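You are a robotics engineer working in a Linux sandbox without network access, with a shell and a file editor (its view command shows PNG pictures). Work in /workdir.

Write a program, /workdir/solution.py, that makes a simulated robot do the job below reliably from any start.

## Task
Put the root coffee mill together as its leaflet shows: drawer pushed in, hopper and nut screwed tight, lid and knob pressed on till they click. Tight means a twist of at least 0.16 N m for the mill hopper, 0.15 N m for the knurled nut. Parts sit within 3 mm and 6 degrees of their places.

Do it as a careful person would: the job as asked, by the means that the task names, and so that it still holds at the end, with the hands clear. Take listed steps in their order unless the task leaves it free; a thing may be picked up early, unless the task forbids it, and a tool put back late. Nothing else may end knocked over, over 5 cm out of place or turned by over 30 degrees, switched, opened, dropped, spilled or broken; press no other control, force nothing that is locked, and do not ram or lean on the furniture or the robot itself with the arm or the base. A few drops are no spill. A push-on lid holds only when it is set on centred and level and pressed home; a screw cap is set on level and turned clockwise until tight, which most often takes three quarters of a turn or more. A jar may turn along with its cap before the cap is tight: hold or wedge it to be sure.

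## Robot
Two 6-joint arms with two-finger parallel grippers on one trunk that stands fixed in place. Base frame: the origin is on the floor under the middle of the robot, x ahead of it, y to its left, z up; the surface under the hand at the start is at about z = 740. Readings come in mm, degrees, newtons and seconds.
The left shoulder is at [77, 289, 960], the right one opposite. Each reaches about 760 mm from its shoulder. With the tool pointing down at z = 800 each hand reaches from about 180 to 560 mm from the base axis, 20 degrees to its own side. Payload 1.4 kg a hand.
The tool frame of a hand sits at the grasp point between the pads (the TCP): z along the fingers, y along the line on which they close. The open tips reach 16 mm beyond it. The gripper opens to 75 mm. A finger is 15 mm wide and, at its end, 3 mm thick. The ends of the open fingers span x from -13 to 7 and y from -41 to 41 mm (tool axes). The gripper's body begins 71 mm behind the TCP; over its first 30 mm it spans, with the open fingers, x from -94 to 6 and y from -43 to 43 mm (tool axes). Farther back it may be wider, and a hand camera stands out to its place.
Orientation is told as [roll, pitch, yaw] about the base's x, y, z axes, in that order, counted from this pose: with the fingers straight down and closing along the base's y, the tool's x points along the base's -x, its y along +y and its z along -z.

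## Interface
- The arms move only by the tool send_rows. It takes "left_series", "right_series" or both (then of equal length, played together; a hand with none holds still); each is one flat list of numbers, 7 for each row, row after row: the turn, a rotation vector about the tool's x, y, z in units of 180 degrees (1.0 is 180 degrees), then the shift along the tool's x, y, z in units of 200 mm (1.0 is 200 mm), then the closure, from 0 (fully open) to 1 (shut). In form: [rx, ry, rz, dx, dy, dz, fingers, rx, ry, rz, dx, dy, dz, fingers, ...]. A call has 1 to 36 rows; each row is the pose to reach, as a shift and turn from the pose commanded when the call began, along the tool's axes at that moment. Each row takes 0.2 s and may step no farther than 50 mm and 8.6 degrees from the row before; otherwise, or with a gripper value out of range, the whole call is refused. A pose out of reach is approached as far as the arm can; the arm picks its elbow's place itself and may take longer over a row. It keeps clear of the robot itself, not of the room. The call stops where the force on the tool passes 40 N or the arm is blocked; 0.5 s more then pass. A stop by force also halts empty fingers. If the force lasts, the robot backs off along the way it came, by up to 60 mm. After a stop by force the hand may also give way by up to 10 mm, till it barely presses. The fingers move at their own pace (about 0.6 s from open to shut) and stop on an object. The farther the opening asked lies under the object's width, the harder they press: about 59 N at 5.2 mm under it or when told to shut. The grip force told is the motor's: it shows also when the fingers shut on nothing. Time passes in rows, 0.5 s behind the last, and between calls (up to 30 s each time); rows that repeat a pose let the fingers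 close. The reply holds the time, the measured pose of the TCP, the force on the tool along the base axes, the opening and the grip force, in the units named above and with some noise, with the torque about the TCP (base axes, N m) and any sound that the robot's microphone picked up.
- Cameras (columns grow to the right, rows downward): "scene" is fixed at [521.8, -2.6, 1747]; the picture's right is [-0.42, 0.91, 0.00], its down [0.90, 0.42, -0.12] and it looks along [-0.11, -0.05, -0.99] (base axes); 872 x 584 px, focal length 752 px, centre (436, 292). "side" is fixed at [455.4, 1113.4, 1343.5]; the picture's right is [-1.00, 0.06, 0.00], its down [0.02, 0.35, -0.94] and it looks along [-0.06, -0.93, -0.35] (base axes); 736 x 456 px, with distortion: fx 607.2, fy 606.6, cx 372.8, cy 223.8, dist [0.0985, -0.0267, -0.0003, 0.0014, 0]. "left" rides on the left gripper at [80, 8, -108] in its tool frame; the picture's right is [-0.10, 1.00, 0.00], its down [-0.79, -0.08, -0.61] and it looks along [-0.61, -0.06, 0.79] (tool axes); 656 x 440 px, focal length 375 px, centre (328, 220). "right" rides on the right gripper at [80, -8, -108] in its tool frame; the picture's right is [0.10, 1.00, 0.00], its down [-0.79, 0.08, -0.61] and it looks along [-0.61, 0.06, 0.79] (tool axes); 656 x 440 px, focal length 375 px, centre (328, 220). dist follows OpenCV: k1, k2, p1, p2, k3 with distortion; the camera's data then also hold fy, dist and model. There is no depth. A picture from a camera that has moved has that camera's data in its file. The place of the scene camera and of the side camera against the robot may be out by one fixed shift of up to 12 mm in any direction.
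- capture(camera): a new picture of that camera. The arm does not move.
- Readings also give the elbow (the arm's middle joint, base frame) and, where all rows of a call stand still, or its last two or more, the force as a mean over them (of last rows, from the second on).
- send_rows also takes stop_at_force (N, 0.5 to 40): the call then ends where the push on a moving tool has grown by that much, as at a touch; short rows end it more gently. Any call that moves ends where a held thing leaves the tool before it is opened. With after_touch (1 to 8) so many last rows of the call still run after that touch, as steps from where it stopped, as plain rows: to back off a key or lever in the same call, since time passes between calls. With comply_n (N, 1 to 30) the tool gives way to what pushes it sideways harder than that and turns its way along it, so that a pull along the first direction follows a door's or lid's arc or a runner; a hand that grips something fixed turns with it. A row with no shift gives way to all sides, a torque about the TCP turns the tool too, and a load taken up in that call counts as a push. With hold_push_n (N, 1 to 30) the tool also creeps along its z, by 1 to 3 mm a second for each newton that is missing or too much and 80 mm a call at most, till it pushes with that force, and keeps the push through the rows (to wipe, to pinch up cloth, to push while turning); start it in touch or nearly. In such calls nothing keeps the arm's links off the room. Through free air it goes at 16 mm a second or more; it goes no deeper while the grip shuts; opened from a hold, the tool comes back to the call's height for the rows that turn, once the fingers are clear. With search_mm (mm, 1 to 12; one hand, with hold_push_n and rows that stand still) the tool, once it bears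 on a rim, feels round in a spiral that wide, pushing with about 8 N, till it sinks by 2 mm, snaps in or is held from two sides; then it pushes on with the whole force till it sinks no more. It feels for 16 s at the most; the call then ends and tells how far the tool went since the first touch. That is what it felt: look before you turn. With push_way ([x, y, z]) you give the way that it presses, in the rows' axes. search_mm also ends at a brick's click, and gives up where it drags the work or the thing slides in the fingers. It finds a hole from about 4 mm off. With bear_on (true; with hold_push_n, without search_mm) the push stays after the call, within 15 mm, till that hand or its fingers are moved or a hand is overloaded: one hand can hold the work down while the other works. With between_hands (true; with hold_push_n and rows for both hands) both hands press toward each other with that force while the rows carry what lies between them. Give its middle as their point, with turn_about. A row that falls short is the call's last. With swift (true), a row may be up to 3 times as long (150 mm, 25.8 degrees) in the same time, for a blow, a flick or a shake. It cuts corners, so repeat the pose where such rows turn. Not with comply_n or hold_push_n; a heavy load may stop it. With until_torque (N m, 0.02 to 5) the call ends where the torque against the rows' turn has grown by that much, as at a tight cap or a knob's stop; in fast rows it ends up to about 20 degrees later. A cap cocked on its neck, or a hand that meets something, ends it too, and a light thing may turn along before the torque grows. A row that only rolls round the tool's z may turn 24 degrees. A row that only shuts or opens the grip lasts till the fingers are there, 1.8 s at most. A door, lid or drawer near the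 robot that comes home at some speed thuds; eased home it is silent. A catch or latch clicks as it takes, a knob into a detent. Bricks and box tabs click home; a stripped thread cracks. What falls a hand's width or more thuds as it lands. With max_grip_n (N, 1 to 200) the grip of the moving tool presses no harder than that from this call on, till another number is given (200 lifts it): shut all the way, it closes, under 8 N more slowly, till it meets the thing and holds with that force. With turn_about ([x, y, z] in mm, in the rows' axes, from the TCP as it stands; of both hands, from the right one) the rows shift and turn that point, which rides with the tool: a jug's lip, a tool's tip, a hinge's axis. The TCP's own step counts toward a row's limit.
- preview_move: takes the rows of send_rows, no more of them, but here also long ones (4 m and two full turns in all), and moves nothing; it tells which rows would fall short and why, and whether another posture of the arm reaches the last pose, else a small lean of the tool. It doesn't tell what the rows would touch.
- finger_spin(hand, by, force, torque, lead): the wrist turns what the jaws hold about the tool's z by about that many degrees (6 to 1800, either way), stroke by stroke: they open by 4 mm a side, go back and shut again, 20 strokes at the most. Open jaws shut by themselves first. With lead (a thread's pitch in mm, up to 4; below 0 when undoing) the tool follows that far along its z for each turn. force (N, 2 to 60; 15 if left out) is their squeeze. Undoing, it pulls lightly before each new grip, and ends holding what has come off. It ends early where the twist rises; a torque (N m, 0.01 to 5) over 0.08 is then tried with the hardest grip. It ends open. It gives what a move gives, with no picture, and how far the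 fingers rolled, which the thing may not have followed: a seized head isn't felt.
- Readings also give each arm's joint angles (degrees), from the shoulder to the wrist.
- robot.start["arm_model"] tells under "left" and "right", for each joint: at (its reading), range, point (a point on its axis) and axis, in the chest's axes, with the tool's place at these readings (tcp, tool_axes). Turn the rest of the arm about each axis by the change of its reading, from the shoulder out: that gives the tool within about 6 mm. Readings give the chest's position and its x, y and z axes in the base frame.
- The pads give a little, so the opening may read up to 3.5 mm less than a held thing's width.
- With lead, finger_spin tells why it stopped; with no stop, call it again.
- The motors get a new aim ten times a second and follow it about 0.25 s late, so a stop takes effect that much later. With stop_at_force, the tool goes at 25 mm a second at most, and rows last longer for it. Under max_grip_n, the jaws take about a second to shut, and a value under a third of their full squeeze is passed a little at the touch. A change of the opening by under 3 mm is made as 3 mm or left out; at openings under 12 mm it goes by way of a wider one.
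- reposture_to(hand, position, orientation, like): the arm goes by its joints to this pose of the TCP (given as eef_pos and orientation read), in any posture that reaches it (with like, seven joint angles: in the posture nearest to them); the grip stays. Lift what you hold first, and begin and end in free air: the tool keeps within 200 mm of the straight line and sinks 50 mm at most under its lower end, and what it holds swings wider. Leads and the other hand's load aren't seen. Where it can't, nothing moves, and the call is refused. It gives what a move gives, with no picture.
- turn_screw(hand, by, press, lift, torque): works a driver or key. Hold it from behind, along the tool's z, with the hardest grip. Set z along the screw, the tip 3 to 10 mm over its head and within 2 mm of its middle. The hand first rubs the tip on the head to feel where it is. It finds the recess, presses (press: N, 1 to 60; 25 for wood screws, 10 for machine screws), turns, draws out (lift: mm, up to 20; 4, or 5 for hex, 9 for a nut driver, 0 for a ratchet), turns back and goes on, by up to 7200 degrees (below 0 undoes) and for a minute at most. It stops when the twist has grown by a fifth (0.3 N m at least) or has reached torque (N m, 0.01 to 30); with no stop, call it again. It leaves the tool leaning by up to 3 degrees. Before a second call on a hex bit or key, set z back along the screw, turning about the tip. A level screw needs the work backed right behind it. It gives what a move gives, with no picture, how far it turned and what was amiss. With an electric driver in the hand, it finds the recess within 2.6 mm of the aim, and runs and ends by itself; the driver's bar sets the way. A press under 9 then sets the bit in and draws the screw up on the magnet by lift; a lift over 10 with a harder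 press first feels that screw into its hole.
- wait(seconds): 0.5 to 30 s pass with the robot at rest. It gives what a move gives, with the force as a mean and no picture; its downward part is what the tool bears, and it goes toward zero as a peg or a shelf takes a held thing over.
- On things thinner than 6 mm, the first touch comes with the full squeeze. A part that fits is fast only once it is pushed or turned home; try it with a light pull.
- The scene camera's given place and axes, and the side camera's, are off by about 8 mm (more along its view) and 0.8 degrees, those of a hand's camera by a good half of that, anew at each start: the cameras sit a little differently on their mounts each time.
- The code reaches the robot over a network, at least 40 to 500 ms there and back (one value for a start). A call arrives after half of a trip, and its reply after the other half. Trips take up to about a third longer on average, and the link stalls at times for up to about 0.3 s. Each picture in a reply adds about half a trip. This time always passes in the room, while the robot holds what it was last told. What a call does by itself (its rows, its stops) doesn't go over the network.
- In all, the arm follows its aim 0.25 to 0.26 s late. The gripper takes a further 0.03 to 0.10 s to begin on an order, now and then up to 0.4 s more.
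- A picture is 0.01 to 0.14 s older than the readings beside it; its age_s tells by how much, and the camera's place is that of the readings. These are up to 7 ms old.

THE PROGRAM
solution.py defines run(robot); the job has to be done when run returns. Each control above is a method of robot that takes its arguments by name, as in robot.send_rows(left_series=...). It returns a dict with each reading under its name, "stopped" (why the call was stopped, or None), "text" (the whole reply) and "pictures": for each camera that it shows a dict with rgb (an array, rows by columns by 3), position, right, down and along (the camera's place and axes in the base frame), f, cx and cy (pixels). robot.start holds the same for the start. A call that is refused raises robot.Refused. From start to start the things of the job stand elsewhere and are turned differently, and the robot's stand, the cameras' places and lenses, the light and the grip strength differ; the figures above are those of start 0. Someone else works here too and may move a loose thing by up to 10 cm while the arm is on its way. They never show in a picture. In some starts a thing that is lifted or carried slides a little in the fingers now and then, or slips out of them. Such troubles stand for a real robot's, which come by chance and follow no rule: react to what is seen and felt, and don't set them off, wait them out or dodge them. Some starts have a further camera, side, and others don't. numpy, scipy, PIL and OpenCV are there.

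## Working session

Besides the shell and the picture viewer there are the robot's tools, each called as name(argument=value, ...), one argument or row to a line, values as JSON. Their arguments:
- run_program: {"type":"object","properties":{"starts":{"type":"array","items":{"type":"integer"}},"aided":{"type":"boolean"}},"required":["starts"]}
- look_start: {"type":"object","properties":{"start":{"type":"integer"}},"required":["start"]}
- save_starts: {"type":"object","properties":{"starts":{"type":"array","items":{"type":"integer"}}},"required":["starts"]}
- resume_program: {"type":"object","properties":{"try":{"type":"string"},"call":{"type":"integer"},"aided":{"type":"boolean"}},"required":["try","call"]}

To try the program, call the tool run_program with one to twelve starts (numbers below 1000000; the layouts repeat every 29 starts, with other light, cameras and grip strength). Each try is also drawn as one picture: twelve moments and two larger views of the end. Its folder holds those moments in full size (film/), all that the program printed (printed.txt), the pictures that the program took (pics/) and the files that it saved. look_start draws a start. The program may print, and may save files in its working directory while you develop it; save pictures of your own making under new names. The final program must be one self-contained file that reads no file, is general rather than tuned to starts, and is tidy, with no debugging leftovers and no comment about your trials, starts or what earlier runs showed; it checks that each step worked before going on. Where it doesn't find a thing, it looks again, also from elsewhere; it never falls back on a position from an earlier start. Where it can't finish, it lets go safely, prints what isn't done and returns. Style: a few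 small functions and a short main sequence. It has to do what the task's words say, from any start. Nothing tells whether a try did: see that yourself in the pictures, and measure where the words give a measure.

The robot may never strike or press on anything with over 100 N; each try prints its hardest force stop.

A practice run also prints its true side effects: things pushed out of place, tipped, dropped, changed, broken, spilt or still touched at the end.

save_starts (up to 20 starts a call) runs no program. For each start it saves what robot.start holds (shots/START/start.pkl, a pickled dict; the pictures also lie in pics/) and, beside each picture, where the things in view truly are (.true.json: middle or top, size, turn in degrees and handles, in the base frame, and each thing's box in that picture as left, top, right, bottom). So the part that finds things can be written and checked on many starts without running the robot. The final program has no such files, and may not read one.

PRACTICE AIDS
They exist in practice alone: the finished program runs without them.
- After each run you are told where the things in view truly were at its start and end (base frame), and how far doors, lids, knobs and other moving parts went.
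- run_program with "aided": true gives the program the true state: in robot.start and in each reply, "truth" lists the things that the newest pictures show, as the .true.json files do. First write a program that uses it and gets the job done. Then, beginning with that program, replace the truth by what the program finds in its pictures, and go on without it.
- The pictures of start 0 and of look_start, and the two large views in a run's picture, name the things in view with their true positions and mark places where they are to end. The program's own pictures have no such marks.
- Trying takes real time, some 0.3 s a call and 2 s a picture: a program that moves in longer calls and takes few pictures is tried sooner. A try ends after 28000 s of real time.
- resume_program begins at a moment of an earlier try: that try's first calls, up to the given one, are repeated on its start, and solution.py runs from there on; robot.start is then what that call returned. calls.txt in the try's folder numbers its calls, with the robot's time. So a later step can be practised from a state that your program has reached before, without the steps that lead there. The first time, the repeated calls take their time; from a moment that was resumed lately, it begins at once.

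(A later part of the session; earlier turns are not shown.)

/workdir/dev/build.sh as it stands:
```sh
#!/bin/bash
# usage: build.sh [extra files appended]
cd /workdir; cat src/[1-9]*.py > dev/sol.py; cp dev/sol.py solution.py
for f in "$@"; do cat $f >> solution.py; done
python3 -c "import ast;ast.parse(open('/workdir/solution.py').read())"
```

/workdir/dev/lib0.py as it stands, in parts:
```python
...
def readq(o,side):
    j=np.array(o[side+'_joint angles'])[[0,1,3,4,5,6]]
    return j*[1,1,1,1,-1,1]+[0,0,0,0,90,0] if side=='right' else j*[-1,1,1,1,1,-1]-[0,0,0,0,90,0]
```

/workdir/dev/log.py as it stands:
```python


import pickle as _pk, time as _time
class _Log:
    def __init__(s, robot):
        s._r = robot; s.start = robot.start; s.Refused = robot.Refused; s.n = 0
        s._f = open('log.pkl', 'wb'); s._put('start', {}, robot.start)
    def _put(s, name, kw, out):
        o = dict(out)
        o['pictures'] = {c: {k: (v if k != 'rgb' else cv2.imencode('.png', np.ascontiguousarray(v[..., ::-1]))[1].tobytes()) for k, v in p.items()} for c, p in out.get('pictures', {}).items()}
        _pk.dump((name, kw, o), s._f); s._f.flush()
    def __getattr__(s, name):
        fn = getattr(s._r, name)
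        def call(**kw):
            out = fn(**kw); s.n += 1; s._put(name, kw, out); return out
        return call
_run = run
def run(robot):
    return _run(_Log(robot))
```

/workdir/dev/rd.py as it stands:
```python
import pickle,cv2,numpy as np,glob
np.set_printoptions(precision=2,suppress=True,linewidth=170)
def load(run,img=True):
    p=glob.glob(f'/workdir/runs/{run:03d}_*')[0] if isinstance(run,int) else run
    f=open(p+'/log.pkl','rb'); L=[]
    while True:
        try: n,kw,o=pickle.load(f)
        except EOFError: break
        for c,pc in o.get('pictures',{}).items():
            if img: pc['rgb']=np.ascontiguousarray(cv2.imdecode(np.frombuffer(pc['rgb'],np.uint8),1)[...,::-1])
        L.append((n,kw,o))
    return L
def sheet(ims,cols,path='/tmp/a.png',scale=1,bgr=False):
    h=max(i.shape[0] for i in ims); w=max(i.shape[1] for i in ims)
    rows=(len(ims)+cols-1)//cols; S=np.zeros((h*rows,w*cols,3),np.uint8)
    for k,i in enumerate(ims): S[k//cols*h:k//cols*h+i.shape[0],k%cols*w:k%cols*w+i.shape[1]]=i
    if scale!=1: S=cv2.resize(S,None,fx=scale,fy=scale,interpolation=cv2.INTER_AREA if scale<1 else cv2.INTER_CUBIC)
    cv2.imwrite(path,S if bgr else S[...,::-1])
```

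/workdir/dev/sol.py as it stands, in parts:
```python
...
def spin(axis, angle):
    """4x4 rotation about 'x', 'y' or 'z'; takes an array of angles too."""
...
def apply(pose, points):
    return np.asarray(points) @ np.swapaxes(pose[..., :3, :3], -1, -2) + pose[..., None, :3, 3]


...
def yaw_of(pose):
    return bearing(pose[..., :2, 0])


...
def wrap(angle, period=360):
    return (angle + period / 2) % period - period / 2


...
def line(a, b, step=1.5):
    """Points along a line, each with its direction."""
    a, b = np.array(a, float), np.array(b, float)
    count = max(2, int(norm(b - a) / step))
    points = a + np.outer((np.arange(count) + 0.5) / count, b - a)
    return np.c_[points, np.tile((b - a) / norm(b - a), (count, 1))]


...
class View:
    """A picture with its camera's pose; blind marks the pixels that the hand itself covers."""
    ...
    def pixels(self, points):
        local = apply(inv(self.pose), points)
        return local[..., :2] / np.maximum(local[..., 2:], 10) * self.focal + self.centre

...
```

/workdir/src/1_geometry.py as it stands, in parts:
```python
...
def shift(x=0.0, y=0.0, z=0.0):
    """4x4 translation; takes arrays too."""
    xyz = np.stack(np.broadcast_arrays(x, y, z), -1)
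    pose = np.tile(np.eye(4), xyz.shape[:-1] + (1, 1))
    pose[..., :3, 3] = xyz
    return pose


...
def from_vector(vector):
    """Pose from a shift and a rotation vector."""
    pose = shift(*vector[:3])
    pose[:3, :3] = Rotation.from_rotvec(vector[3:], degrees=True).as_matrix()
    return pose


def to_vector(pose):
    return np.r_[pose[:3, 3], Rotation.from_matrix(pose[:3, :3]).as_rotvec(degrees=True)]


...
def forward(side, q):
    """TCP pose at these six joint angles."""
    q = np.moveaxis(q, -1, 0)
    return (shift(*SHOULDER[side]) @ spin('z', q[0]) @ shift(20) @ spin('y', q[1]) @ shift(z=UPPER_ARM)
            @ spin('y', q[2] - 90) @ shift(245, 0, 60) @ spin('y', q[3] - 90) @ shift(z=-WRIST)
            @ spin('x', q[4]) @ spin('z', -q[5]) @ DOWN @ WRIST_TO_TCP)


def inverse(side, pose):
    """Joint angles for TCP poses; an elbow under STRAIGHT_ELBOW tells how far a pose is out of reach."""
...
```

```bash
cd /workdir && cat runs/006_start0/solution.py | tail -60 | head -45; head -20 runs/006_start0/calls.txt | cut -c1-200; python3 - <<'E'
import sys; sys.path.insert(0,'dev')
from rd import *
L=load(6,False); print(len(L)); n,k,o=L[5]; print(n,{a:b for a,b in o.items() if a!='pictures'})
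E
```

```text
        return out
BASE={'left':np.array([60.,300,960]),'right':np.array([60.,-300,960])}
def ik(side,p,R):
    w=p-R@[44,0,166.2]*[1,1,1]-BASE[side]
    az=np.arctan2(w[1],w[0]); e=np.array([np.cos(az),np.sin(az),0]); n=np.array([-e[1],e[0],0])
    z=R[:,2]; sw=z@n; u=z-sw*n; u/=np.linalg.norm(u)
    j=w-74.1*u; r=j@e-20; h=j[2]; d=np.hypot(r,h); l1,l2=264,np.hypot(245,60)
    if d>l1+l2: return None
    b=np.arccos((d*d-l1*l1-l2*l2)/(2*l1*l2))
    q2=np.degrees(np.arctan2(r,h)-np.arctan2(l2*np.sin(b),l1+l2*np.cos(b))); q3=np.degrees(b)+13.76
    q4=180-q2-q3-np.degrees(np.arctan2(u@e,-u[2]))
    a5=np.cross(u,n)
    q6=np.degrees(np.arctan2(R[:,1]@a5,R[:,0]@-a5))
    return np.array([np.degrees(az),q2,q3,q4,np.degrees(np.arcsin(sw)),q6])
def pose(side,p,pitch,dyaw=0):
    az=np.degrees(np.arctan2(*(np.array(p)-BASE[side])[1::-1]))
    return ori2R([0,-pitch,az+dyaw])
def fk(side,q):
    a=np.radians(q); rz=lambda t:Rot.from_rotvec([0,0,t]).as_matrix(); ry=lambda t:Rot.from_rotvec([0,t,0]).as_matrix(); rx=lambda t:Rot.from_rotvec([t,0,0]).as_matrix()
    R=rz(a[0]); p=BASE[side]+R@[20,0,0]
    R=R@ry(a[1]); p=p+R@[0,0,264]
    R=R@ry(a[2]-np.pi/2); p=p+R@[245,0,60]
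    R=R@ry(a[3]-np.pi/2); p=p+R@[0,0,-74.1]
    R=R@rx(a[4])@rz(-a[5])@R0
    return p+R@[44,0,166.2],R
def readq(o,side):
    j=np.array(o[side+'_joint angles'])[[0,1,3,4,5,6]]
    return j*[1,1,1,1,-1,1]+[0,0,0,0,90,0] if side=='right' else j*[-1,1,1,1,1,-1]-[0,0,0,0,90,0]
def run(robot):
    a=Arm(robot,'right')
    p=np.array([490,-100,900.]); R=pose('right',p,12,-20)
    a.go([a.p[0],a.p[1],950]); a.go(p,R,hold=2)
    q0=ik('right',p,R); print(q0)
    amp=np.array([2,2,-2,5,5,5.])
    for s in [0,.2,.4,.6,.8,1,.8,.6,.4,.2,0,-.2,-.4,-.6,-.8,-1,-.8,-.6,-.4,-.2,0,.2,.4,.4,.4]:
        q=q0+amp*s; p,R=fk('right',q)
        o=a.rows([(p,R,0)]*2); robot.capture(camera='right')
        print(s,np.round(readq(o,'right')-q,2),o['right_contact_force'],o['right_ft_torque'])
    o=robot.wait(seconds=10); print(np.round(readq(o,'right')-q,2)); robot.capture(camera='right')
    for g in (.25,.5,.75,1,0):
        o=a.rows([(p,R,g)]*3); print(g,o['right_finger_gap'],o['right_grip_force']); robot.capture(camera='right')


import pickle as _pk, time as _time
class _Log:
1 1.2 s send_rows
2 3.6 s send_rows
3 4.6 s send_rows
4 4.7 s capture
5 5.7 s send_rows
6 5.8 s capture
7 6.8 s send_rows
8 6.9 s capture
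9 8.0 s send_rows
10 8.1 s capture
11 9.1 s send_rows
12 9.2 s capture
13 10.2 s send_rows
14 10.3 s capture
15 11.3 s send_rows
16 11.4 s capture
17 12.4 s send_rows
18 12.5 s capture
19 13.5 s send_rows
20 13.6 s capture
65
send_rows {'stopped': None, 'text': "t: 5.7\nleft_eef_pos: [310.7, 113.1, 994.1]\nleft_orientation: [-0.8, 0.2, -0.7]\nleft_contact_force: [0.5, -0.4, -1.3]\nleft_ft_torque: [0.03, -0.03, 0.0]\nleft_finger_gap: 74.9\nleft_grip_force: 0.0\nleft_joint angles: [32.1, 17.0, 0.0, 81.9, 80.9, 89.2, 31.5]\nleft_elbow: [141.9, 248.1, 1212.0]\nright_eef_pos: [486.4, -95.0, 905.0]\nright_orientation: [1.1, -12.1, 4.7]\nright_contact_force: [-7.6, -3.1, -0.9]\nright_ft_torque: [0.01, -0.06, 0.01]\nright_finger_gap: 74.9\nright_grip_force: 0.0\nright_joint angles: [25.0, 46.8, 0.0, 55.0, 66.4, 93.1, 19.9]\nright_elbow: [253.0, -210.0, 1141.1]\nright joints allow a turn about the tool's z of: [100.0, -140.0]\nchest position: [0.1, -0.2, 960.1]\nchest axes: [[1.0, 0.0, 0.0], [0.0, 1.0, 0.0], [0.0, 0.0, 1.0]]", 't': 5.7, 'left_eef_pos': [310.7, 113.1, 994.1], 'left_orientation': [-0.8, 0.2, -0.7], 'left_contact_force': [0.5, -0.4, -1.3], 'left_ft_torque': [0.03, -0.03, 0.0], 'left_finger_gap': 74.9, 'left_grip_force': 0.0, 'left_joint angles': [32.1, 17.0, 0.0, 81.9, 80.9, 89.2, 31.5], 'left_elbow': [141.9, 248.1, 1212.0], 'right_eef_pos': [486.4, -95.0, 905.0], 'right_orientation': [1.1, -12.1, 4.7], 'right_contact_force': [-7.6, -3.1, -0.9], 'right_ft_torque': [0.01, -0.06, 0.01], 'right_finger_gap': 74.9, 'right_grip_force': 0.0, 'right_joint angles': [25.0, 46.8, 0.0, 55.0, 66.4, 93.1, 19.9], 'right_elbow': [253.0, -210.0, 1141.1], "right joints allow a turn about the tool's z of": [100.0, -140.0], 'chest position': [0.1, -0.2, 960.1], 'chest axes': [[1.0, 0.0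, 0.0], [0.0, 1.0, 0.0], [0.0, 0.0, 1.0]]}
```

```bash
cd /workdir && dev/build.sh && cat > /tmp/t1.py <<'E'
import sys; sys.path.insert(0,'/workdir/dev')
from rd import *; from sol import *
import lib0
L=load(6,False)
def readpose(o,side):
    T=shift(*o[side+'_eef_pos']); T[:3,:3]=Rotation.from_euler('xyz',o[side+'_orientation'],degrees=True).as_matrix()@np.diag([-1.,1,-1]); return T
def jac(side,q):
    T=forward(side,q); Ts=forward(side,q+1e-3*np.eye(6))
    return np.array([np.r_[(t[:3,3]-T[:3,3])/1000, Rotation.from_matrix(t[:3,:3]@T[:3,:3].T).as_rotvec()] for t in Ts]).T/np.radians(1e-3)
C=readpose(L[0][2],'right'); X=[];Y=[]
for n,k,o in L[1:]:
    if n=='send_rows':
        r=np.array(k['right_series'][-7:]); C=C@from_vector(np.r_[r[3:6]*200,r[:3]*180])
    if 'right_eef_pos' in o:
        q=inverse('right',readpose(o,'right')); qc=inverse('right',C)
        tau=jac('right',q).T@np.r_[o['right_contact_force'],o['right_ft_torque']]
        print(n[:4],q-lib0.readq(o,'right'),qc-q,tau); X.append(qc-q); Y.append(tau)
X=np.array(X);Y=np.array(Y)
for j in range(6):
    A=np.c_[X[:,j],np.ones(len(X))]; c=np.linalg.lstsq(A,Y[:,j],rcond=None)[0]; print(j,c.round(3)*1000,((A@c-Y[:,j])/c[0]).std())
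E
python3 /tmp/t1.py
```

```text
send [ 0.01  0.03 -0.08  0.07  0.    0.01] [-0.02 -0.48  0.72 -1.93  0.01 -0.03] [-0.08 -0.34 -1.36 -0.87  0.06  0.1 ]
send [ 0.01 -0.01 -0.09  0.1   0.01 -0.05] [-0.31  0.99 -0.72  0.41 -0.72 -0.39] [ 0.53  2.05  3.4   2.63  0.27 -0.07]
send [ 0.01 -0.08  0.06 -0.09 -0.03 -0.05] [-0.31  1.06 -0.78  0.5  -0.68 -0.39] [ 0.6   2.07  3.58  2.85  0.23 -0.14]
send [-0.03  0.01  0.    0.04 -0.03 -0.07] [ 0.03  1.37 -1.02  1.07  0.12  0.43] [ 0.25  0.8   2.11  1.95  0.06 -0.12]
send [ 0.    0.04 -0.14  0.15  0.01  0.07] [ 0.19  0.94 -0.48  0.36  0.58  0.59] [-0.22  1.51  3.44  3.08 -0.19 -0.27]
send [-0.04 -0.   -0.01 -0.06  0.06 -0.02] [ 0.14  1.09 -0.8   0.47  0.83  0.38] [-0.32  1.79  3.43  2.88 -0.24 -0.28]
send [-0.05 -0.   -0.08  0.01 -0.01  0.02] [ 0.15  1.19 -0.83  0.7   0.7   0.54] [-0.02  1.51  3.19  2.79 -0.16 -0.25]
send [ 0.    0.1  -0.08  0.11 -0.04  0.04] [ 0.2   0.79 -0.04 -0.    0.83  0.51] [ 0.34  1.66  3.54  3.15 -0.08 -0.29]
send [ 0.   -0.03  0.08 -0.1   0.04 -0.06] [-0.    0.52  0.11 -0.79 -0.15 -0.28] [ 0.24  0.52  1.88  1.96  0.06 -0.09]
send [-0.03 -0.05  0.08  0.01 -0.05  0.05] [-0.27  0.13  0.51 -0.7  -0.76 -0.6 ] [ 0.31 -0.5  -0.91 -0.71  0.27  0.17]
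send [ 0.04 -0.11  0.16 -0.06  0.   -0.02] [-0.45 -0.1   0.03 -0.43 -0.61 -0.53] [ 0.56 -1.23 -1.87 -1.38  0.3   0.19]
send [ 0.01 -0.04  0.14 -0.1  -0.02  0.01] [-0.31 -0.57  0.34 -0.59 -0.99 -0.46] [ 0.43 -0.54 -1.21 -1.06  0.26  0.19]
send [ 0.05 -0.04 -0.07  0.03 -0.06  0.01] [-0.35 -0.97  0.85 -0.92 -0.65 -0.75] [ 0.26 -1.7  -2.81 -2.22  0.23  0.22]
send [-0.06 -0.03  0.09 -0.13  0.02 -0.01] [-0.34 -1.28  0.09 -0.26 -0.63 -0.53] [ 0.42 -1.35 -3.13 -2.79  0.24  0.26]
send [ 0.02  0.01  0.   -0.07 -0.07 -0.02] [-0.22 -1.72  0.58 -1.12 -0.84 -0.52] [ 0.07 -0.14 -1.14 -1.22  0.13  0.15]
send [ 0.03 -0.04  0.05 -0.08  0.02 -0.06] [-0.33 -1.77  0.64 -0.81 -0.93 -0.48] [ 0.58 -1.35 -3.04 -2.68  0.3   0.23]
send [ 0.   -0.03  0.   -0.04 -0.03  0.08] [-0.4  -1.98  0.98 -1.05 -0.58 -0.82] [ 0.89 -1.26 -3.04 -2.74  0.39  0.25]
send [ 0.03 -0.07  0.02 -0.06  0.06 -0.  ] [-0.33 -1.94  0.86 -1.03 -0.87 -0.44] [ 0.83 -1.25 -3.06 -2.76  0.38  0.26]
send [ 0.04 -0.07 -0.01 -0.03  0.01 -0.  ] [-0.04 -1.54  0.49 -0.06  0.08  0.36] [-0.31 -0.67 -1.66 -1.52 -0.14 -0.03]
send [ 0.02 -0.   -0.11  0.08  0.07 -0.04] [ 0.17 -1.21  0.19  0.73  0.42  0.6 ] [-0.27  0.26 -1.   -1.4  -0.2   0.01]
send [ 0.06  0.02 -0.04  0.04 -0.09  0.02] [ 0.24 -0.83 -0.18  0.67  0.88  0.53] [-0.27  0.55  0.25 -0.1  -0.17 -0.06]
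send [-0.02  0.05 -0.06  0.05  0.02  0.  ] [ 0.32 -0.46 -0.45  0.26  0.57  0.46] [ 0.04  1.44  2.19  1.63 -0.03 -0.14]
send [-0.   -0.02  0.11 -0.04  0.08  0.02] [ 0.2   0.   -0.93  0.75  0.81  0.34] [-0.2   1.37  2.29  1.79 -0.16 -0.14]
send [ 0.05  0.01  0.05 -0.02  0.02 -0.01] [ 0.25  0.37 -1.07  0.93  0.77  0.27] [-0.1   1.33  1.86  1.3  -0.13 -0.13]
send [ 0.02 -0.01  0.02  0.06 -0.01 -0.01] [ 0.38  0.69 -0.73  0.75  0.6   0.76] [-0.01  1.27  2.12  1.64 -0.11 -0.15]
send [ 0.01 -0.03  0.04  0.03  0.06 -0.02] [ 0.39  0.71 -0.75  0.78  0.53  0.68] [-0.38  0.98  1.8   1.47 -0.26 -0.2 ]
send [ 0.02 -0.01  0.01  0.04  0.06 -0.01] [ 0.38  0.7  -0.73  0.77  0.53  0.67] [-0.39  1.03  2.03  1.73 -0.25 -0.21]
wait [-0.01  0.12 -0.15  0.07 -0.03 -0.04] [ 0.31  0.57 -0.47  0.64  0.52  0.7 ] [-0.04  1.29  1.87  1.34 -0.14 -0.15]
send [-0.05 -0.04  0.13 -0.13 -0.01  0.01] [ 0.25  0.72 -0.24  0.24  0.6   0.24] [-0.63 -0.51 -0.38 -0.11 -0.26 -0.06]
send [-0.04 -0.07  0.21 -0.18 -0.01  0.02] [ 0.24  0.75 -0.32  0.29  0.6   0.24] [-0.27 -0.63 -0.25  0.14 -0.16 -0.08]
send [-0.05  0.08 -0.03  0.01  0.02  0.02] [ 0.25  0.61 -0.08  0.1   0.57  0.24] [-0.17 -0.4  -0.21  0.01 -0.07 -0.04]
send [-0.03  0.07 -0.01 -0.01  0.04 -0.06] [ 0.23  0.62 -0.11  0.12  0.55  0.32] [ 0.31 -0.69 -0.39 -0.01  0.07 -0.02]
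send [-0.01 -0.05  0.04 -0.04  0.03 -0.04] [ 0.21  0.64 -0.16  0.15  0.56  0.3 ] [ 0.01 -0.36 -0.06  0.18 -0.05 -0.07]
0 [-1085.   118.] 0.21166461768642872
1 [730. 266.] 1.1830585712097241
2 [-3103.   -15.] 0.38630976598857575
3 [1658.  282.] 0.8701466310970302
4 [-289.   42.] 0.3029559312213447
5 [-285.   -3.] 0.34092470770892314
```

```bash
cd /workdir && cat > /tmp/e1.py <<'E'

def readpose(o,side):
    T=shift(*o[side+'_eef_pos']); T[:3,:3]=Rotation.from_euler('xyz',o[side+'_orientation'],degrees=True).as_matrix()@np.diag([-1.,1,-1]); return T
def readq(o,side):
    j=np.array(o[side+'_joint angles'])[[0,1,3,4,5,6]]
    return j*[1,1,1,1,-1,1]+[0,0,0,0,90,0] if side=='right' else j*[-1,1,1,1,1,-1]-[0,0,0,0,90,0]
def run(robot):
    np.set_printoptions(precision=2,suppress=True,linewidth=200)
    side='right'
    q0=np.array([20,45,60,55,5,5.])
    T=forward(side,q0)
    ori=Rotation.from_matrix(T[:3,:3]@np.diag([-1.,1,-1])).as_euler('xyz',degrees=True)
    o=robot.reposture_to(hand=side,position=list(T[:3,3]),orientation=list(ori))
    print(o['t'],o['text'][-200:],T[:3,3],readq(o,side)-q0)
    C=[T]
    def go(qs):
        rows=[]
        for q in qs:
            v=to_vector(inv(C[0])@forward(side,q)); rows+=list(v[3:]/180)+list(v[:3]/200)+[0]
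        C[0]=forward(side,qs[-1])
        return robot.send_rows(right_series=[float(x) for x in rows])
    q=q0.copy()
    for j in range(6):
        for step,n in ((.2,14 if j!=1 else 22),(-.2,16 if j!=1 else 26)):
            out=[]
            for i in range(n):
                q[j]+=step; o=go([q.copy()]); out.append(readq(o,side)[j]-q[j])
            print(j,step,np.array(out),readq(o,side)-q)
    rng=np.random.default_rng(0)
    for rows in (1,3,8):
        E=[]
        for i in range(16):
            s=rng.choice([-1,1],6); q1=q0+s*rng.uniform(2,3,6); 
            go([q+(q0-s*2-q)*k/3 for k in (1,2,3)]); q=q0-s*2
            o=go([q+(q1-q)*(k+1)/rows for k in range(rows)] if rows>1 else [(q+q1)/2,q1]); q=q1
            E.append(np.r_[s,readq(o,side)-q])
        E=np.array(E)
        for j in range(6): print(rows,j,*[f'{E[E[:,j]==s,6+j].mean():.2f}+-{E[E[:,j]==s,6+j].std():.2f}' for s in (1,-1)],end=' | ')
        print()
E
dev/build.sh /tmp/e1.py dev/log.py
```

```text
(no output)
```

run_program(
  starts=[0],
)

```text
start 0: the program crashed; ended at 180 s after 221 calls; force stops 0; side effects: none; picture: runs/007_start0/film.png
truly, at the start (base frame, mm): mill drawer middle [452.0, 117.0, 758.0], turned -143.0 degrees; burr spindle middle [376.0, -180.0, 794.0], turned -166.0 degrees; ring burr middle [597.0, -118.0, 748.0], turned 80.0 degrees; spacer ring middle [425.0, 39.0, 744.0], turned -42.0 degrees; mill crank middle [332.0, 39.0, 753.0], turned 14.0 degrees; mill hopper middle [651.0, -40.0, 765.0], turned -172.0 degrees; hopper lid middle [403.0, -62.0, 749.0], turned -170.0 degrees; knurled nut middle [280.0, -126.0, 748.0], turned 88.0 degrees; crank knob middle [581.0, 102.0, 754.0], turned -159.0 degrees; spindle block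 middle [376.0, -180.0, 748.0], turned -166.0 degrees; roof peg middle [181.0, -380.0, 760.0], turned -135.0 degrees; peg block middle [164.0, -397.0, 751.0], turned -135.0 degrees; coffee mill leaflet middle [665.0, -279.0, 873.0], turned -131.0 degrees; vent cowl middle [206.0, -475.0, 755.0], turned -135.0 degrees; root coffee carton middle [627.0, 278.0, 750.0], turned -38.0 degrees
truly, at the end (base frame, mm): mill drawer middle [452.0, 117.0, 758.0], turned -143.0 degrees; burr spindle middle [376.0, -180.0, 794.0], turned -166.0 degrees; ring burr middle [597.0, -118.0, 748.0], turned 80.0 degrees; spacer ring middle [425.0, 39.0, 744.0], turned -42.0 degrees; mill crank middle [332.0, 39.0, 753.0], turned 14.0 degrees; mill hopper middle [651.0, -40.0, 765.0], turned -172.0 degrees; hopper lid middle [403.0, -62.0, 749.0], turned -170.0 degrees; knurled nut middle [280.0, -126.0, 748.0], turned 88.0 degrees; crank knob middle [581.0, 102.0, 754.0], turned -159.0 degrees; coffee mill leaflet middle [665.0, -279.0, 873.0], turned -131.0 degrees; spindle block middle [376.0, -180.0, 748.0], turned -166.0 degrees; wrapped soap middle [733.0, 179.0, 749.0], turned -50.0 degrees; root coffee carton middle [627.0, 278.0, 750.0], turned -38.0 degrees
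0.0], [0.0, 0.0, 1.0]] [ 523.14 -111.95  901.33] [ 0.   0.   1.6  1.9 -1.2  1.8]
0 0.2 [-0.2 -0.3 -0.4 -0.5 -0.5 -0.5 -0.5 -0.4 -0.5 -0.5 -0.5 -0.5 -0.4 -0.5] [-0.5 -0.1  0.4  0.2 -0.4  0.2]
0 -0.2 [-0.3 -0.2  0.   0.1  0.2  0.3  0.2  0.2  0.2  0.3  0.2  0.2  0.2  0.2  0.2  0.3] [ 0.3  0.   0.3  0.2 -0.4  0.2]
1 0.2 [-0.2 -0.4 -0.6 -0.8 -1.  -1.2 -1.3 -1.4 -1.6 -1.1 -1.3 -1.5 -1.1 -1.2 -1.4 -1.6 -1.3 -1.6 -1.6 -1.5 -1.7 -1.7] [ 0.2 -1.7  0.3  0.  -0.4  0.2]
1 -0.2 [-1.4 -1.2 -1.  -0.8 -0.6 -0.4 -0.2 -0.   0.2  0.4  0.5  0.7  0.9  1.1  1.3  1.1  1.2  1.4  1.4  1.4  1.4  1.5  0.8  0.9  1.1  1.3] [ 0.1  1.3  1.  -0.3 -0.4  0.2]
2 0.2 [0.8 1.1 0.9 0.8 0.7 0.6 0.7 0.7 0.8 1.  0.8 0.6 0.4 0.2] [ 0.1  0.7  0.2 -0.5 -0.4  0.2]
2 -0.2 [0.4 0.6 0.8 1.  1.2 1.4 1.5 1.7 1.8 1.6 1.8 1.9 1.8 1.9 1.7 1.8] [ 0.1  0.6  1.8 -0.5 -0.4  0.2]
3 0.2 [-0.7 -0.9 -1.1 -1.1 -1.3 -1.5 -1.1 -1.2 -1.5 -1.1 -1.1 -1.3 -1.2 -1. ] [ 0.1  0.5  1.5 -1.  -0.4  0.2]
3 -0.2 [-0.8 -0.6 -0.4 -0.2 -0.   0.2  0.4 -0.1  0.1  0.3  0.5 -0.1  0.   0.3  0.4 -0.1] [ 0.1  0.4  1.3 -0.1 -0.4  0.2]
4 0.2 [-0.5 -0.7 -0.9 -0.7 -0.8 -1.  -0.7 -0.8 -1.  -0.7 -0.9 -0.8 -0.8 -1. ] [ 0.2  0.3  1.3 -0.3 -1.   0.2]
4 -0.2 [-0.8 -0.6 -0.4 -0.3 -0.1  0.1  0.3  0.5  0.6  0.6  0.8  0.7  0.7  0.7  0.9  0.9] [ 0.   0.2  1.5 -0.6  0.9  0.1]
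5 0.2 [ 0.  -0.2 -0.4 -0.3 -0.4 -0.6 -0.5 -0.5 -0.5 -0.4 -0.5 -0.3 -0.5 -0.3] [ 0.1  0.1  1.5 -0.6  0.4 -0.3]
5 -0.2 [-0.   0.1  0.3  0.5  0.5  0.7  0.7  0.7  0.6  0.6  0.5  0.5  0.6  0.7  0.7  0.7] [ 0.   0.1  1.4 -0.6  0.4  0.7]
Traceback (most recent call last):
  File "solution.py", line 521, in run
    return _run(_Log(robot))
  File "solution.py", line 498, in run
    o=go([q+(q1-q)*(k+1)/rows for k in range(rows)] if rows>1 else [(q+q1)/2,q1]); q=q1
  File "solution.py", line 484, in go
    return robot.send_rows(right_series=[float(x) for x in rows])
           ~~~~~~~~~~~~~~~^^^^^^^^^^^^^^^^^^^^^^^^^^^^^^^^^^^^^^^
  File "solution.py", line 517, in call
    out = fn(**kw); s.n += 1; s._put(name, kw, out); return out
Refused: row 1 steps farther than a row can; nothing moved
```

```bash
cd /workdir && cat > /tmp/t2.py <<'E'
import sys,json,pickle; sys.path.insert(0,'/workdir/dev')
from sol import *
import rd
ims=[]
for s in range(29):
    T={t['name']:t for t in json.load(open(f'shots/{s}/pics/000_scene.true.json'))['things']}
    for c in ('side','left','right'):
        for t in json.load(open(f'shots/{s}/pics/000_{c}.true.json'))['things']: T.setdefault(t['name'],t)
    m=pickle.load(open(f'shots/{s}/mill.pkl','rb'))
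    if m[0,0]>0: m=m@spin('z',180)
    l=T.get('coffee mill leaflet')
    st=pickle.load(open(f'shots/{s}/start.pkl','rb'))
    own=['mill drawer','burr spindle','ring burr','mill hopper','hopper lid','spacer ring','mill crank','knurled nut','crank knob','spindle block','coffee mill leaflet']
    print(s,m[:2,3].round(),round(yaw_of(m)),st['chest position'],l and (apply(inv(m),[l['centre']])[0].round().tolist(),round(wrap(l['yaw']-yaw_of(m))),l['size']),[ (n[:12],int(t['foot_top_z'][1]-740),int(norm(np.array(t['centre'][:2])-m[:2,3]))) for n,t in T.items() if n not in own and norm(np.array(t['centre'][:2])-m[:2,3])<420], [n for n in own if n not in T])
    ims.append(st['pictures']['scene']['rgb'])
rd.sheet(ims[:20],4,scale=.5)
E
python3 /tmp/t2.py | cut -c1-330
```

```text
0 [ 486. -107.] 135 [0.1, -0.2, 960.1] ([-248.0, -5.0, 133.0], 94, [420.0, 193.0, 265.0]) [('roof peg', 38, 409), ('root coffee ', 20, 409)] []
1 [523.  23.] 180 [-0.2, -0.2, 960.0] None [('roof peg', 38, 415), ('root coffee ', 20, 406)] ['spindle block', 'coffee mill leaflet']
2 [537.  26.] 180 [-0.1, -0.0, 959.9] None [('root coffee ', 20, 410), ('wrapped soap', 18, 371)] ['spindle block', 'coffee mill leaflet']
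3 [ 531. -147.] 135 [0.1, 0.1, 960.0] None [] ['coffee mill leaflet']
4 [586. 127.] -94 [-0.1, 0.2, 960.1] None [] ['coffee mill leaflet']
5 [ 553. -156.] 135 [-0.1, -0.0, 960.0] None [] ['coffee mill leaflet']
6 [491. -98.] 135 [0.1, -0.1, 960.0] ([-308.0, -15.0, 133.0], 93, [420.0, 193.0, 265.0]) [] []
7 [ 572. -103.] 135 [0.1, -0.1, 960.1] ([-219.0, 71.0, 133.0], 87, [420.0, 193.0, 265.0]) [] []
8 [552. -87.] 135 [0.1, 0.0, 960.0] None [] ['coffee mill leaflet']
9 [534. -68.] 135 [-0.0, 0.1, 960.1] None [] ['coffee mill leaflet']
10 [411. 318.] 180 [-0.0, 0.0, 960.1] None [] ['coffee mill leaflet']
11 [433. 372.] 180 [-0.1, 0.1, 959.8] None [] ['spindle block', 'coffee mill leaflet']
12 [535.  22.] 180 [-0.0, -0.1, 960.1] None [('root coffee ', 20, 413)] ['coffee mill leaflet']
13 [527. -44.] 135 [-0.0, 0.1, 960.0] ([-260.0, 14.0, 133.0], 99, [420.0, 193.0, 265.0]) [] []
14 [ 563. -113.] 135 [0.2, -0.1, 960.0] None [] ['coffee mill leaflet']
15 [532. 306.] 180 [-0.0, -0.0, 959.9] None [('wrapped soap', 18, 391)] ['spindle block', 'coffee mill leaflet']
16 [ 495. -116.] 135 [0.1, 0.0, 960.0] None [('roof peg', 38, 410)] ['coffee mill leaflet']
17 [420. 412.] 180 [-0.0, -0.1, 960.1] None [] ['coffee mill leaflet']
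18 [ 526. -154.] 135 [-0.1, 0.1, 959.9] None [] ['coffee mill leaflet']
19 [527. 327.] 180 [0.1, -0.1, 960.0] None [('roof peg', 38, 419)] ['spindle block', 'coffee mill leaflet']
20 [ 495. -109.] 135 [-0.0, 0.0, 959.9] ([-251.0, 99.0, 133.0], 93, [420.0, 193.0, 265.0]) [] []
21 [ 488. -114.] 135 [0.2, -0.1, 960.0] ([-248.0, -5.0, 133.0], 90, [420.0, 193.0, 265.0]) [] []
22 [579. -35.] 180 [0.0, 0.1, 960.1] None [('root coffee ', 20, 416), ('wrapped soap', 18, 381), ('roof peg', 38, 407)] ['coffee mill leaflet']
23 [498. -99.] 135 [-0.0, -0.1, 960.1] ([-254.0, 11.0, 133.0], 88, [420.0, 193.0, 265.0]) [] []
24 [ 458. -153.] 135 [0.1, 0.1, 959.9] ([-261.0, 43.0, 133.0], 92, [420.0, 193.0, 265.0]) [('roof peg', 38, 408)] []
25 [ 448. -140.] 135 [-0.2, 0.0, 959.9] ([-286.0, 42.0, 133.0], 83, [420.0, 193.0, 265.0]) [('roof peg', 38, 408)] []
26 [ 475. -110.] 135 [0.1, -0.0, 960.0] None [] ['coffee mill leaflet']
27 [ 462. -132.] 135 [-0.0, 0.0, 960.0] ([-280.0, -8.0, 133.0], 92, [420.0, 193.0, 265.0]) [] []
28 [ 531. -155.] 135 [-0.0, -0.1, 959.9] None [('roof peg', 38, 408)] ['spindle block', 'coffee mill leaflet']
```

View /tmp/a.png

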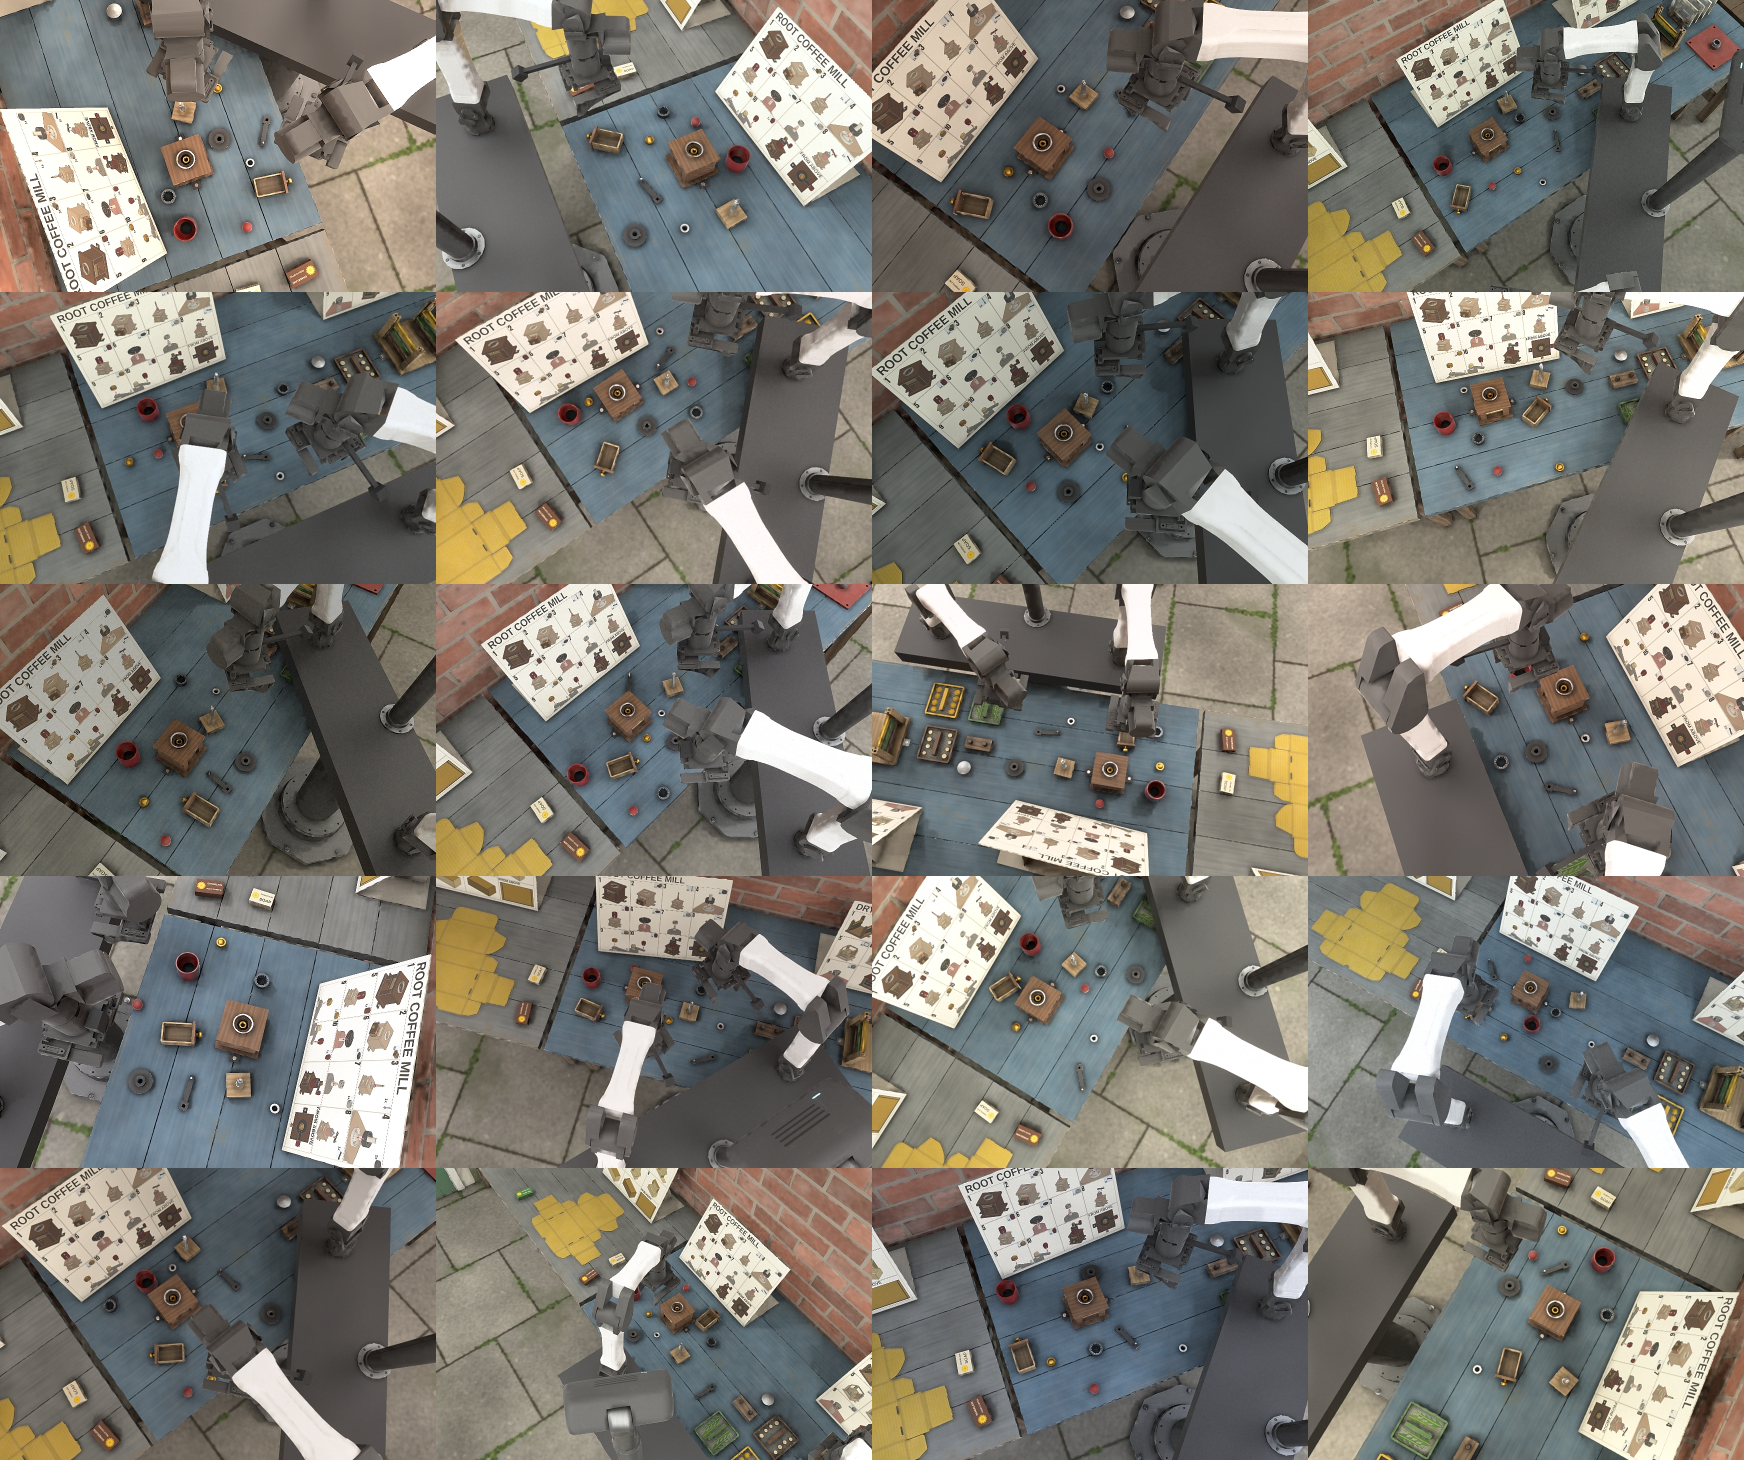

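```bash
cd /workdir && cat > /tmp/t3.py <<'E'
import sys,json,pickle; sys.path.insert(0,'/workdir/dev')
from sol import *
import rd
ims=[]
for s in (10,3,1,22):
    st=pickle.load(open(f'shots/{s}/start.pkl','rb')); v=View(st['pictures']['scene'])
    im=st['pictures']['scene']['rgb'].copy()
    for z,c in((893,(255,0,0)),):
        for x in (-100,0,100,150):
            a=v.pixels(np.array([[x,-400,z],[x,400,z]])).astype(int); cv2.line(im,tuple(a[0]),tuple(a[1]),c,1)
        for y in (-400,400):
            a=v.pixels(np.array([[-100,y,z],[150,y,z]])).astype(int); cv2.line(im,tuple(a[0]),tuple(a[1]),c,1)
    ims.append(im)
rd.sheet(ims,2)
E
python3 /tmp/t3.py
```

```text
(no output)
```

View /tmp/a.png

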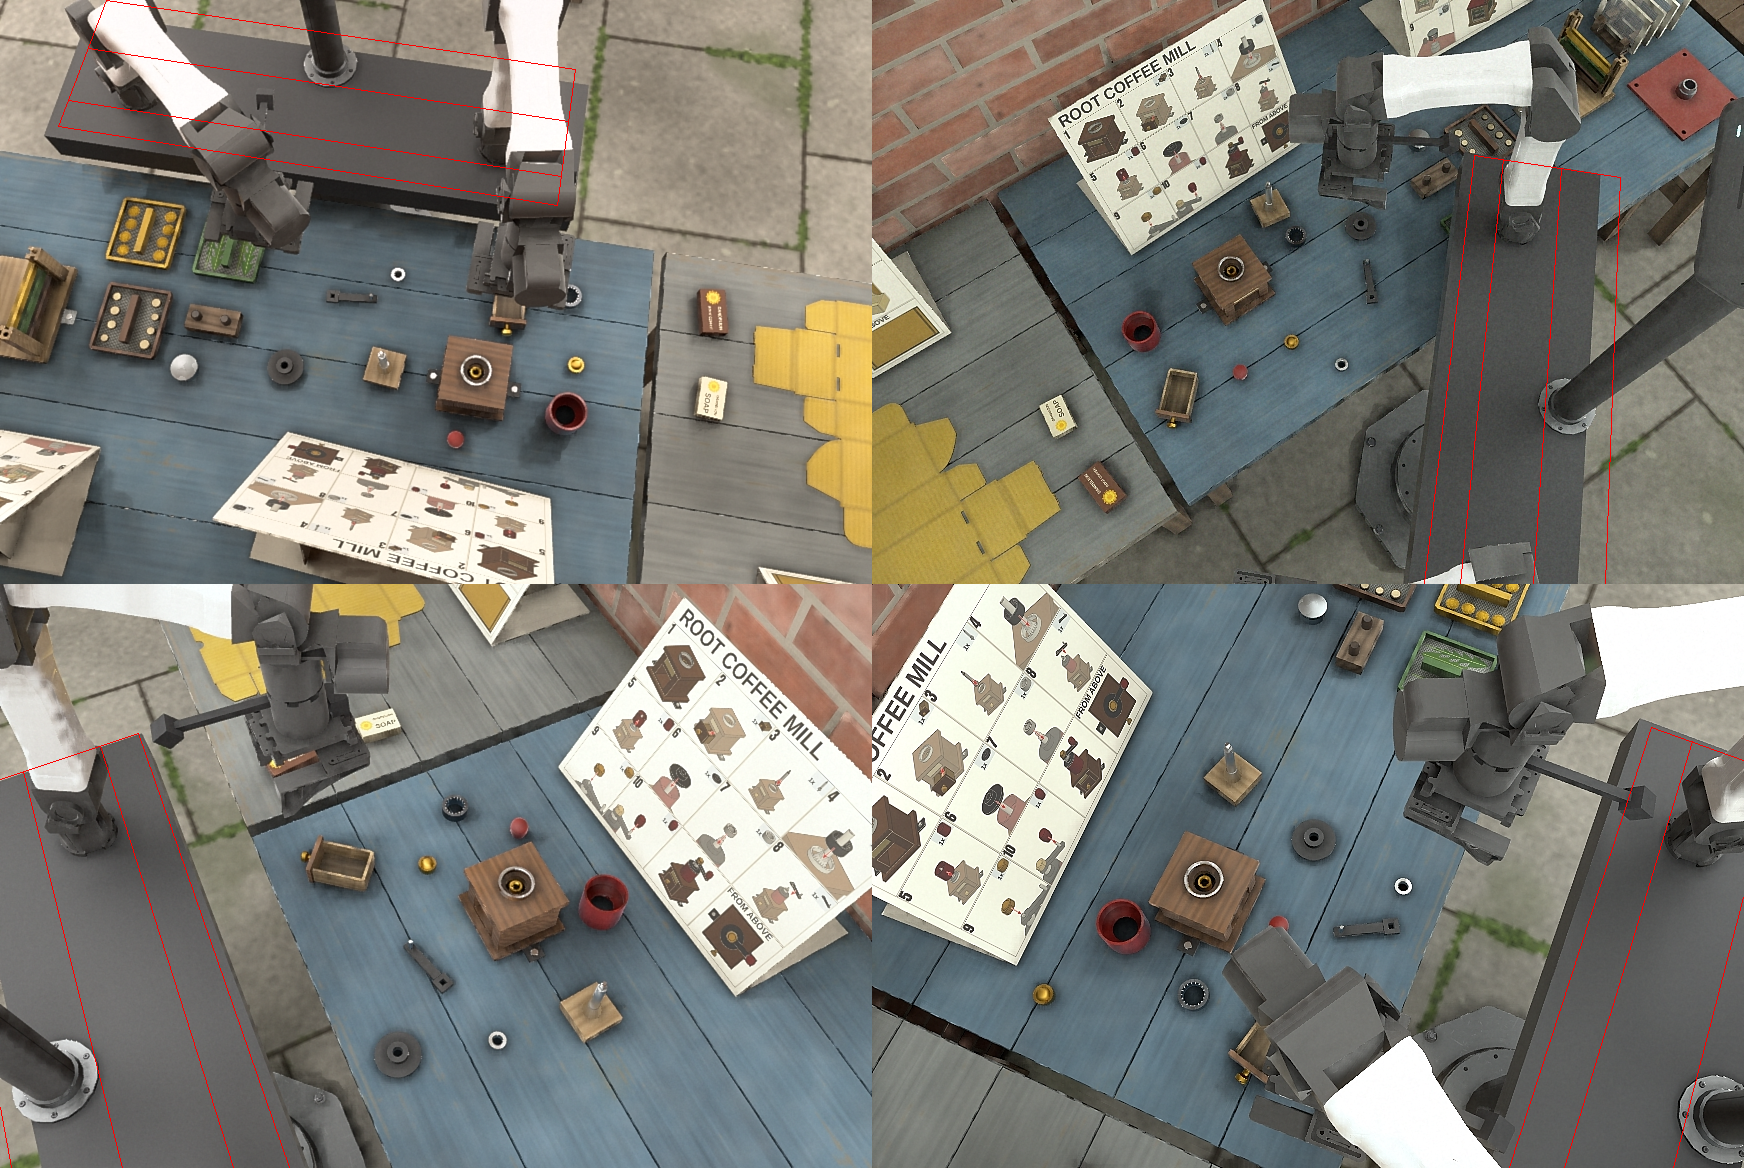

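```bash
cd /workdir && cat > /tmp/e1.py <<'E'

def readq(o,side):
    j=np.array(o[side+'_joint angles'])[[0,1,3,4,5,6]]
    return j*[1,1,1,1,-1,1]+[0,0,0,0,90,0] if side=='right' else j*[-1,1,1,1,1,-1]-[0,0,0,0,90,0]
def run(robot):
    np.set_printoptions(precision=2,suppress=True,linewidth=200)
    rng=np.random.default_rng(0)
    for side,sg in (('right',-1),('left',1)):
      C=None
      for q0 in ([sg*-5,5,95,75,0,0],[sg*-15,35,55,55,5,5.],[sg*-40,55,27,40,15,30]):
        q0=np.array(q0,float); T=forward(side,q0)
        ori=Rotation.from_matrix(T[:3,:3]@np.diag([-1.,1,-1])).as_euler('xyz',degrees=True)
        o=robot.reposture_to(hand=side,position=list(T[:3,3]),orientation=list(ori))
        C=[T]
        def go(qs):
            rows=[]
            for q in qs:
                v=to_vector(inv(C[0])@forward(side,q)); rows+=list(v[3:]/180)+list(v[:3]/200)+[0]
            C[0]=forward(side,qs[-1])
            return robot.send_rows(**{side+'_series':[float(x) for x in rows]})
        q=q0.copy(); E=[]
        for i in range(14):
            s=np.array([1,1,-1,1,1,1])*(-1)**i; q1=q0+s*rng.uniform(2,3,6)
            o=go([q+(q1-q)*(k+1)/4 for k in range(4)]); q=q1
            E.append(q-readq(o,side))
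        E=np.array(E)[2:]; a,b=E[::2],E[1::2]
        print(side,T[:3,3].round(),'D',abs(a.mean(0)-b.mean(0))/2,'bias',E.mean(0),'sd',np.sqrt((a.var(0)+b.var(0))/2))
      T=forward(side,np.array([sg*20,5,95,75,0,0.]))
      ori=Rotation.from_matrix(T[:3,:3]@np.diag([-1.,1,-1])).as_euler('xyz',degrees=True)
      robot.reposture_to(hand=side,position=list(T[:3,3]),orientation=list(ori))
E
dev/build.sh /tmp/e1.py; time true
```

```text
real	0m0.000s
user	0m0.000s
sys	0m0.000s
```

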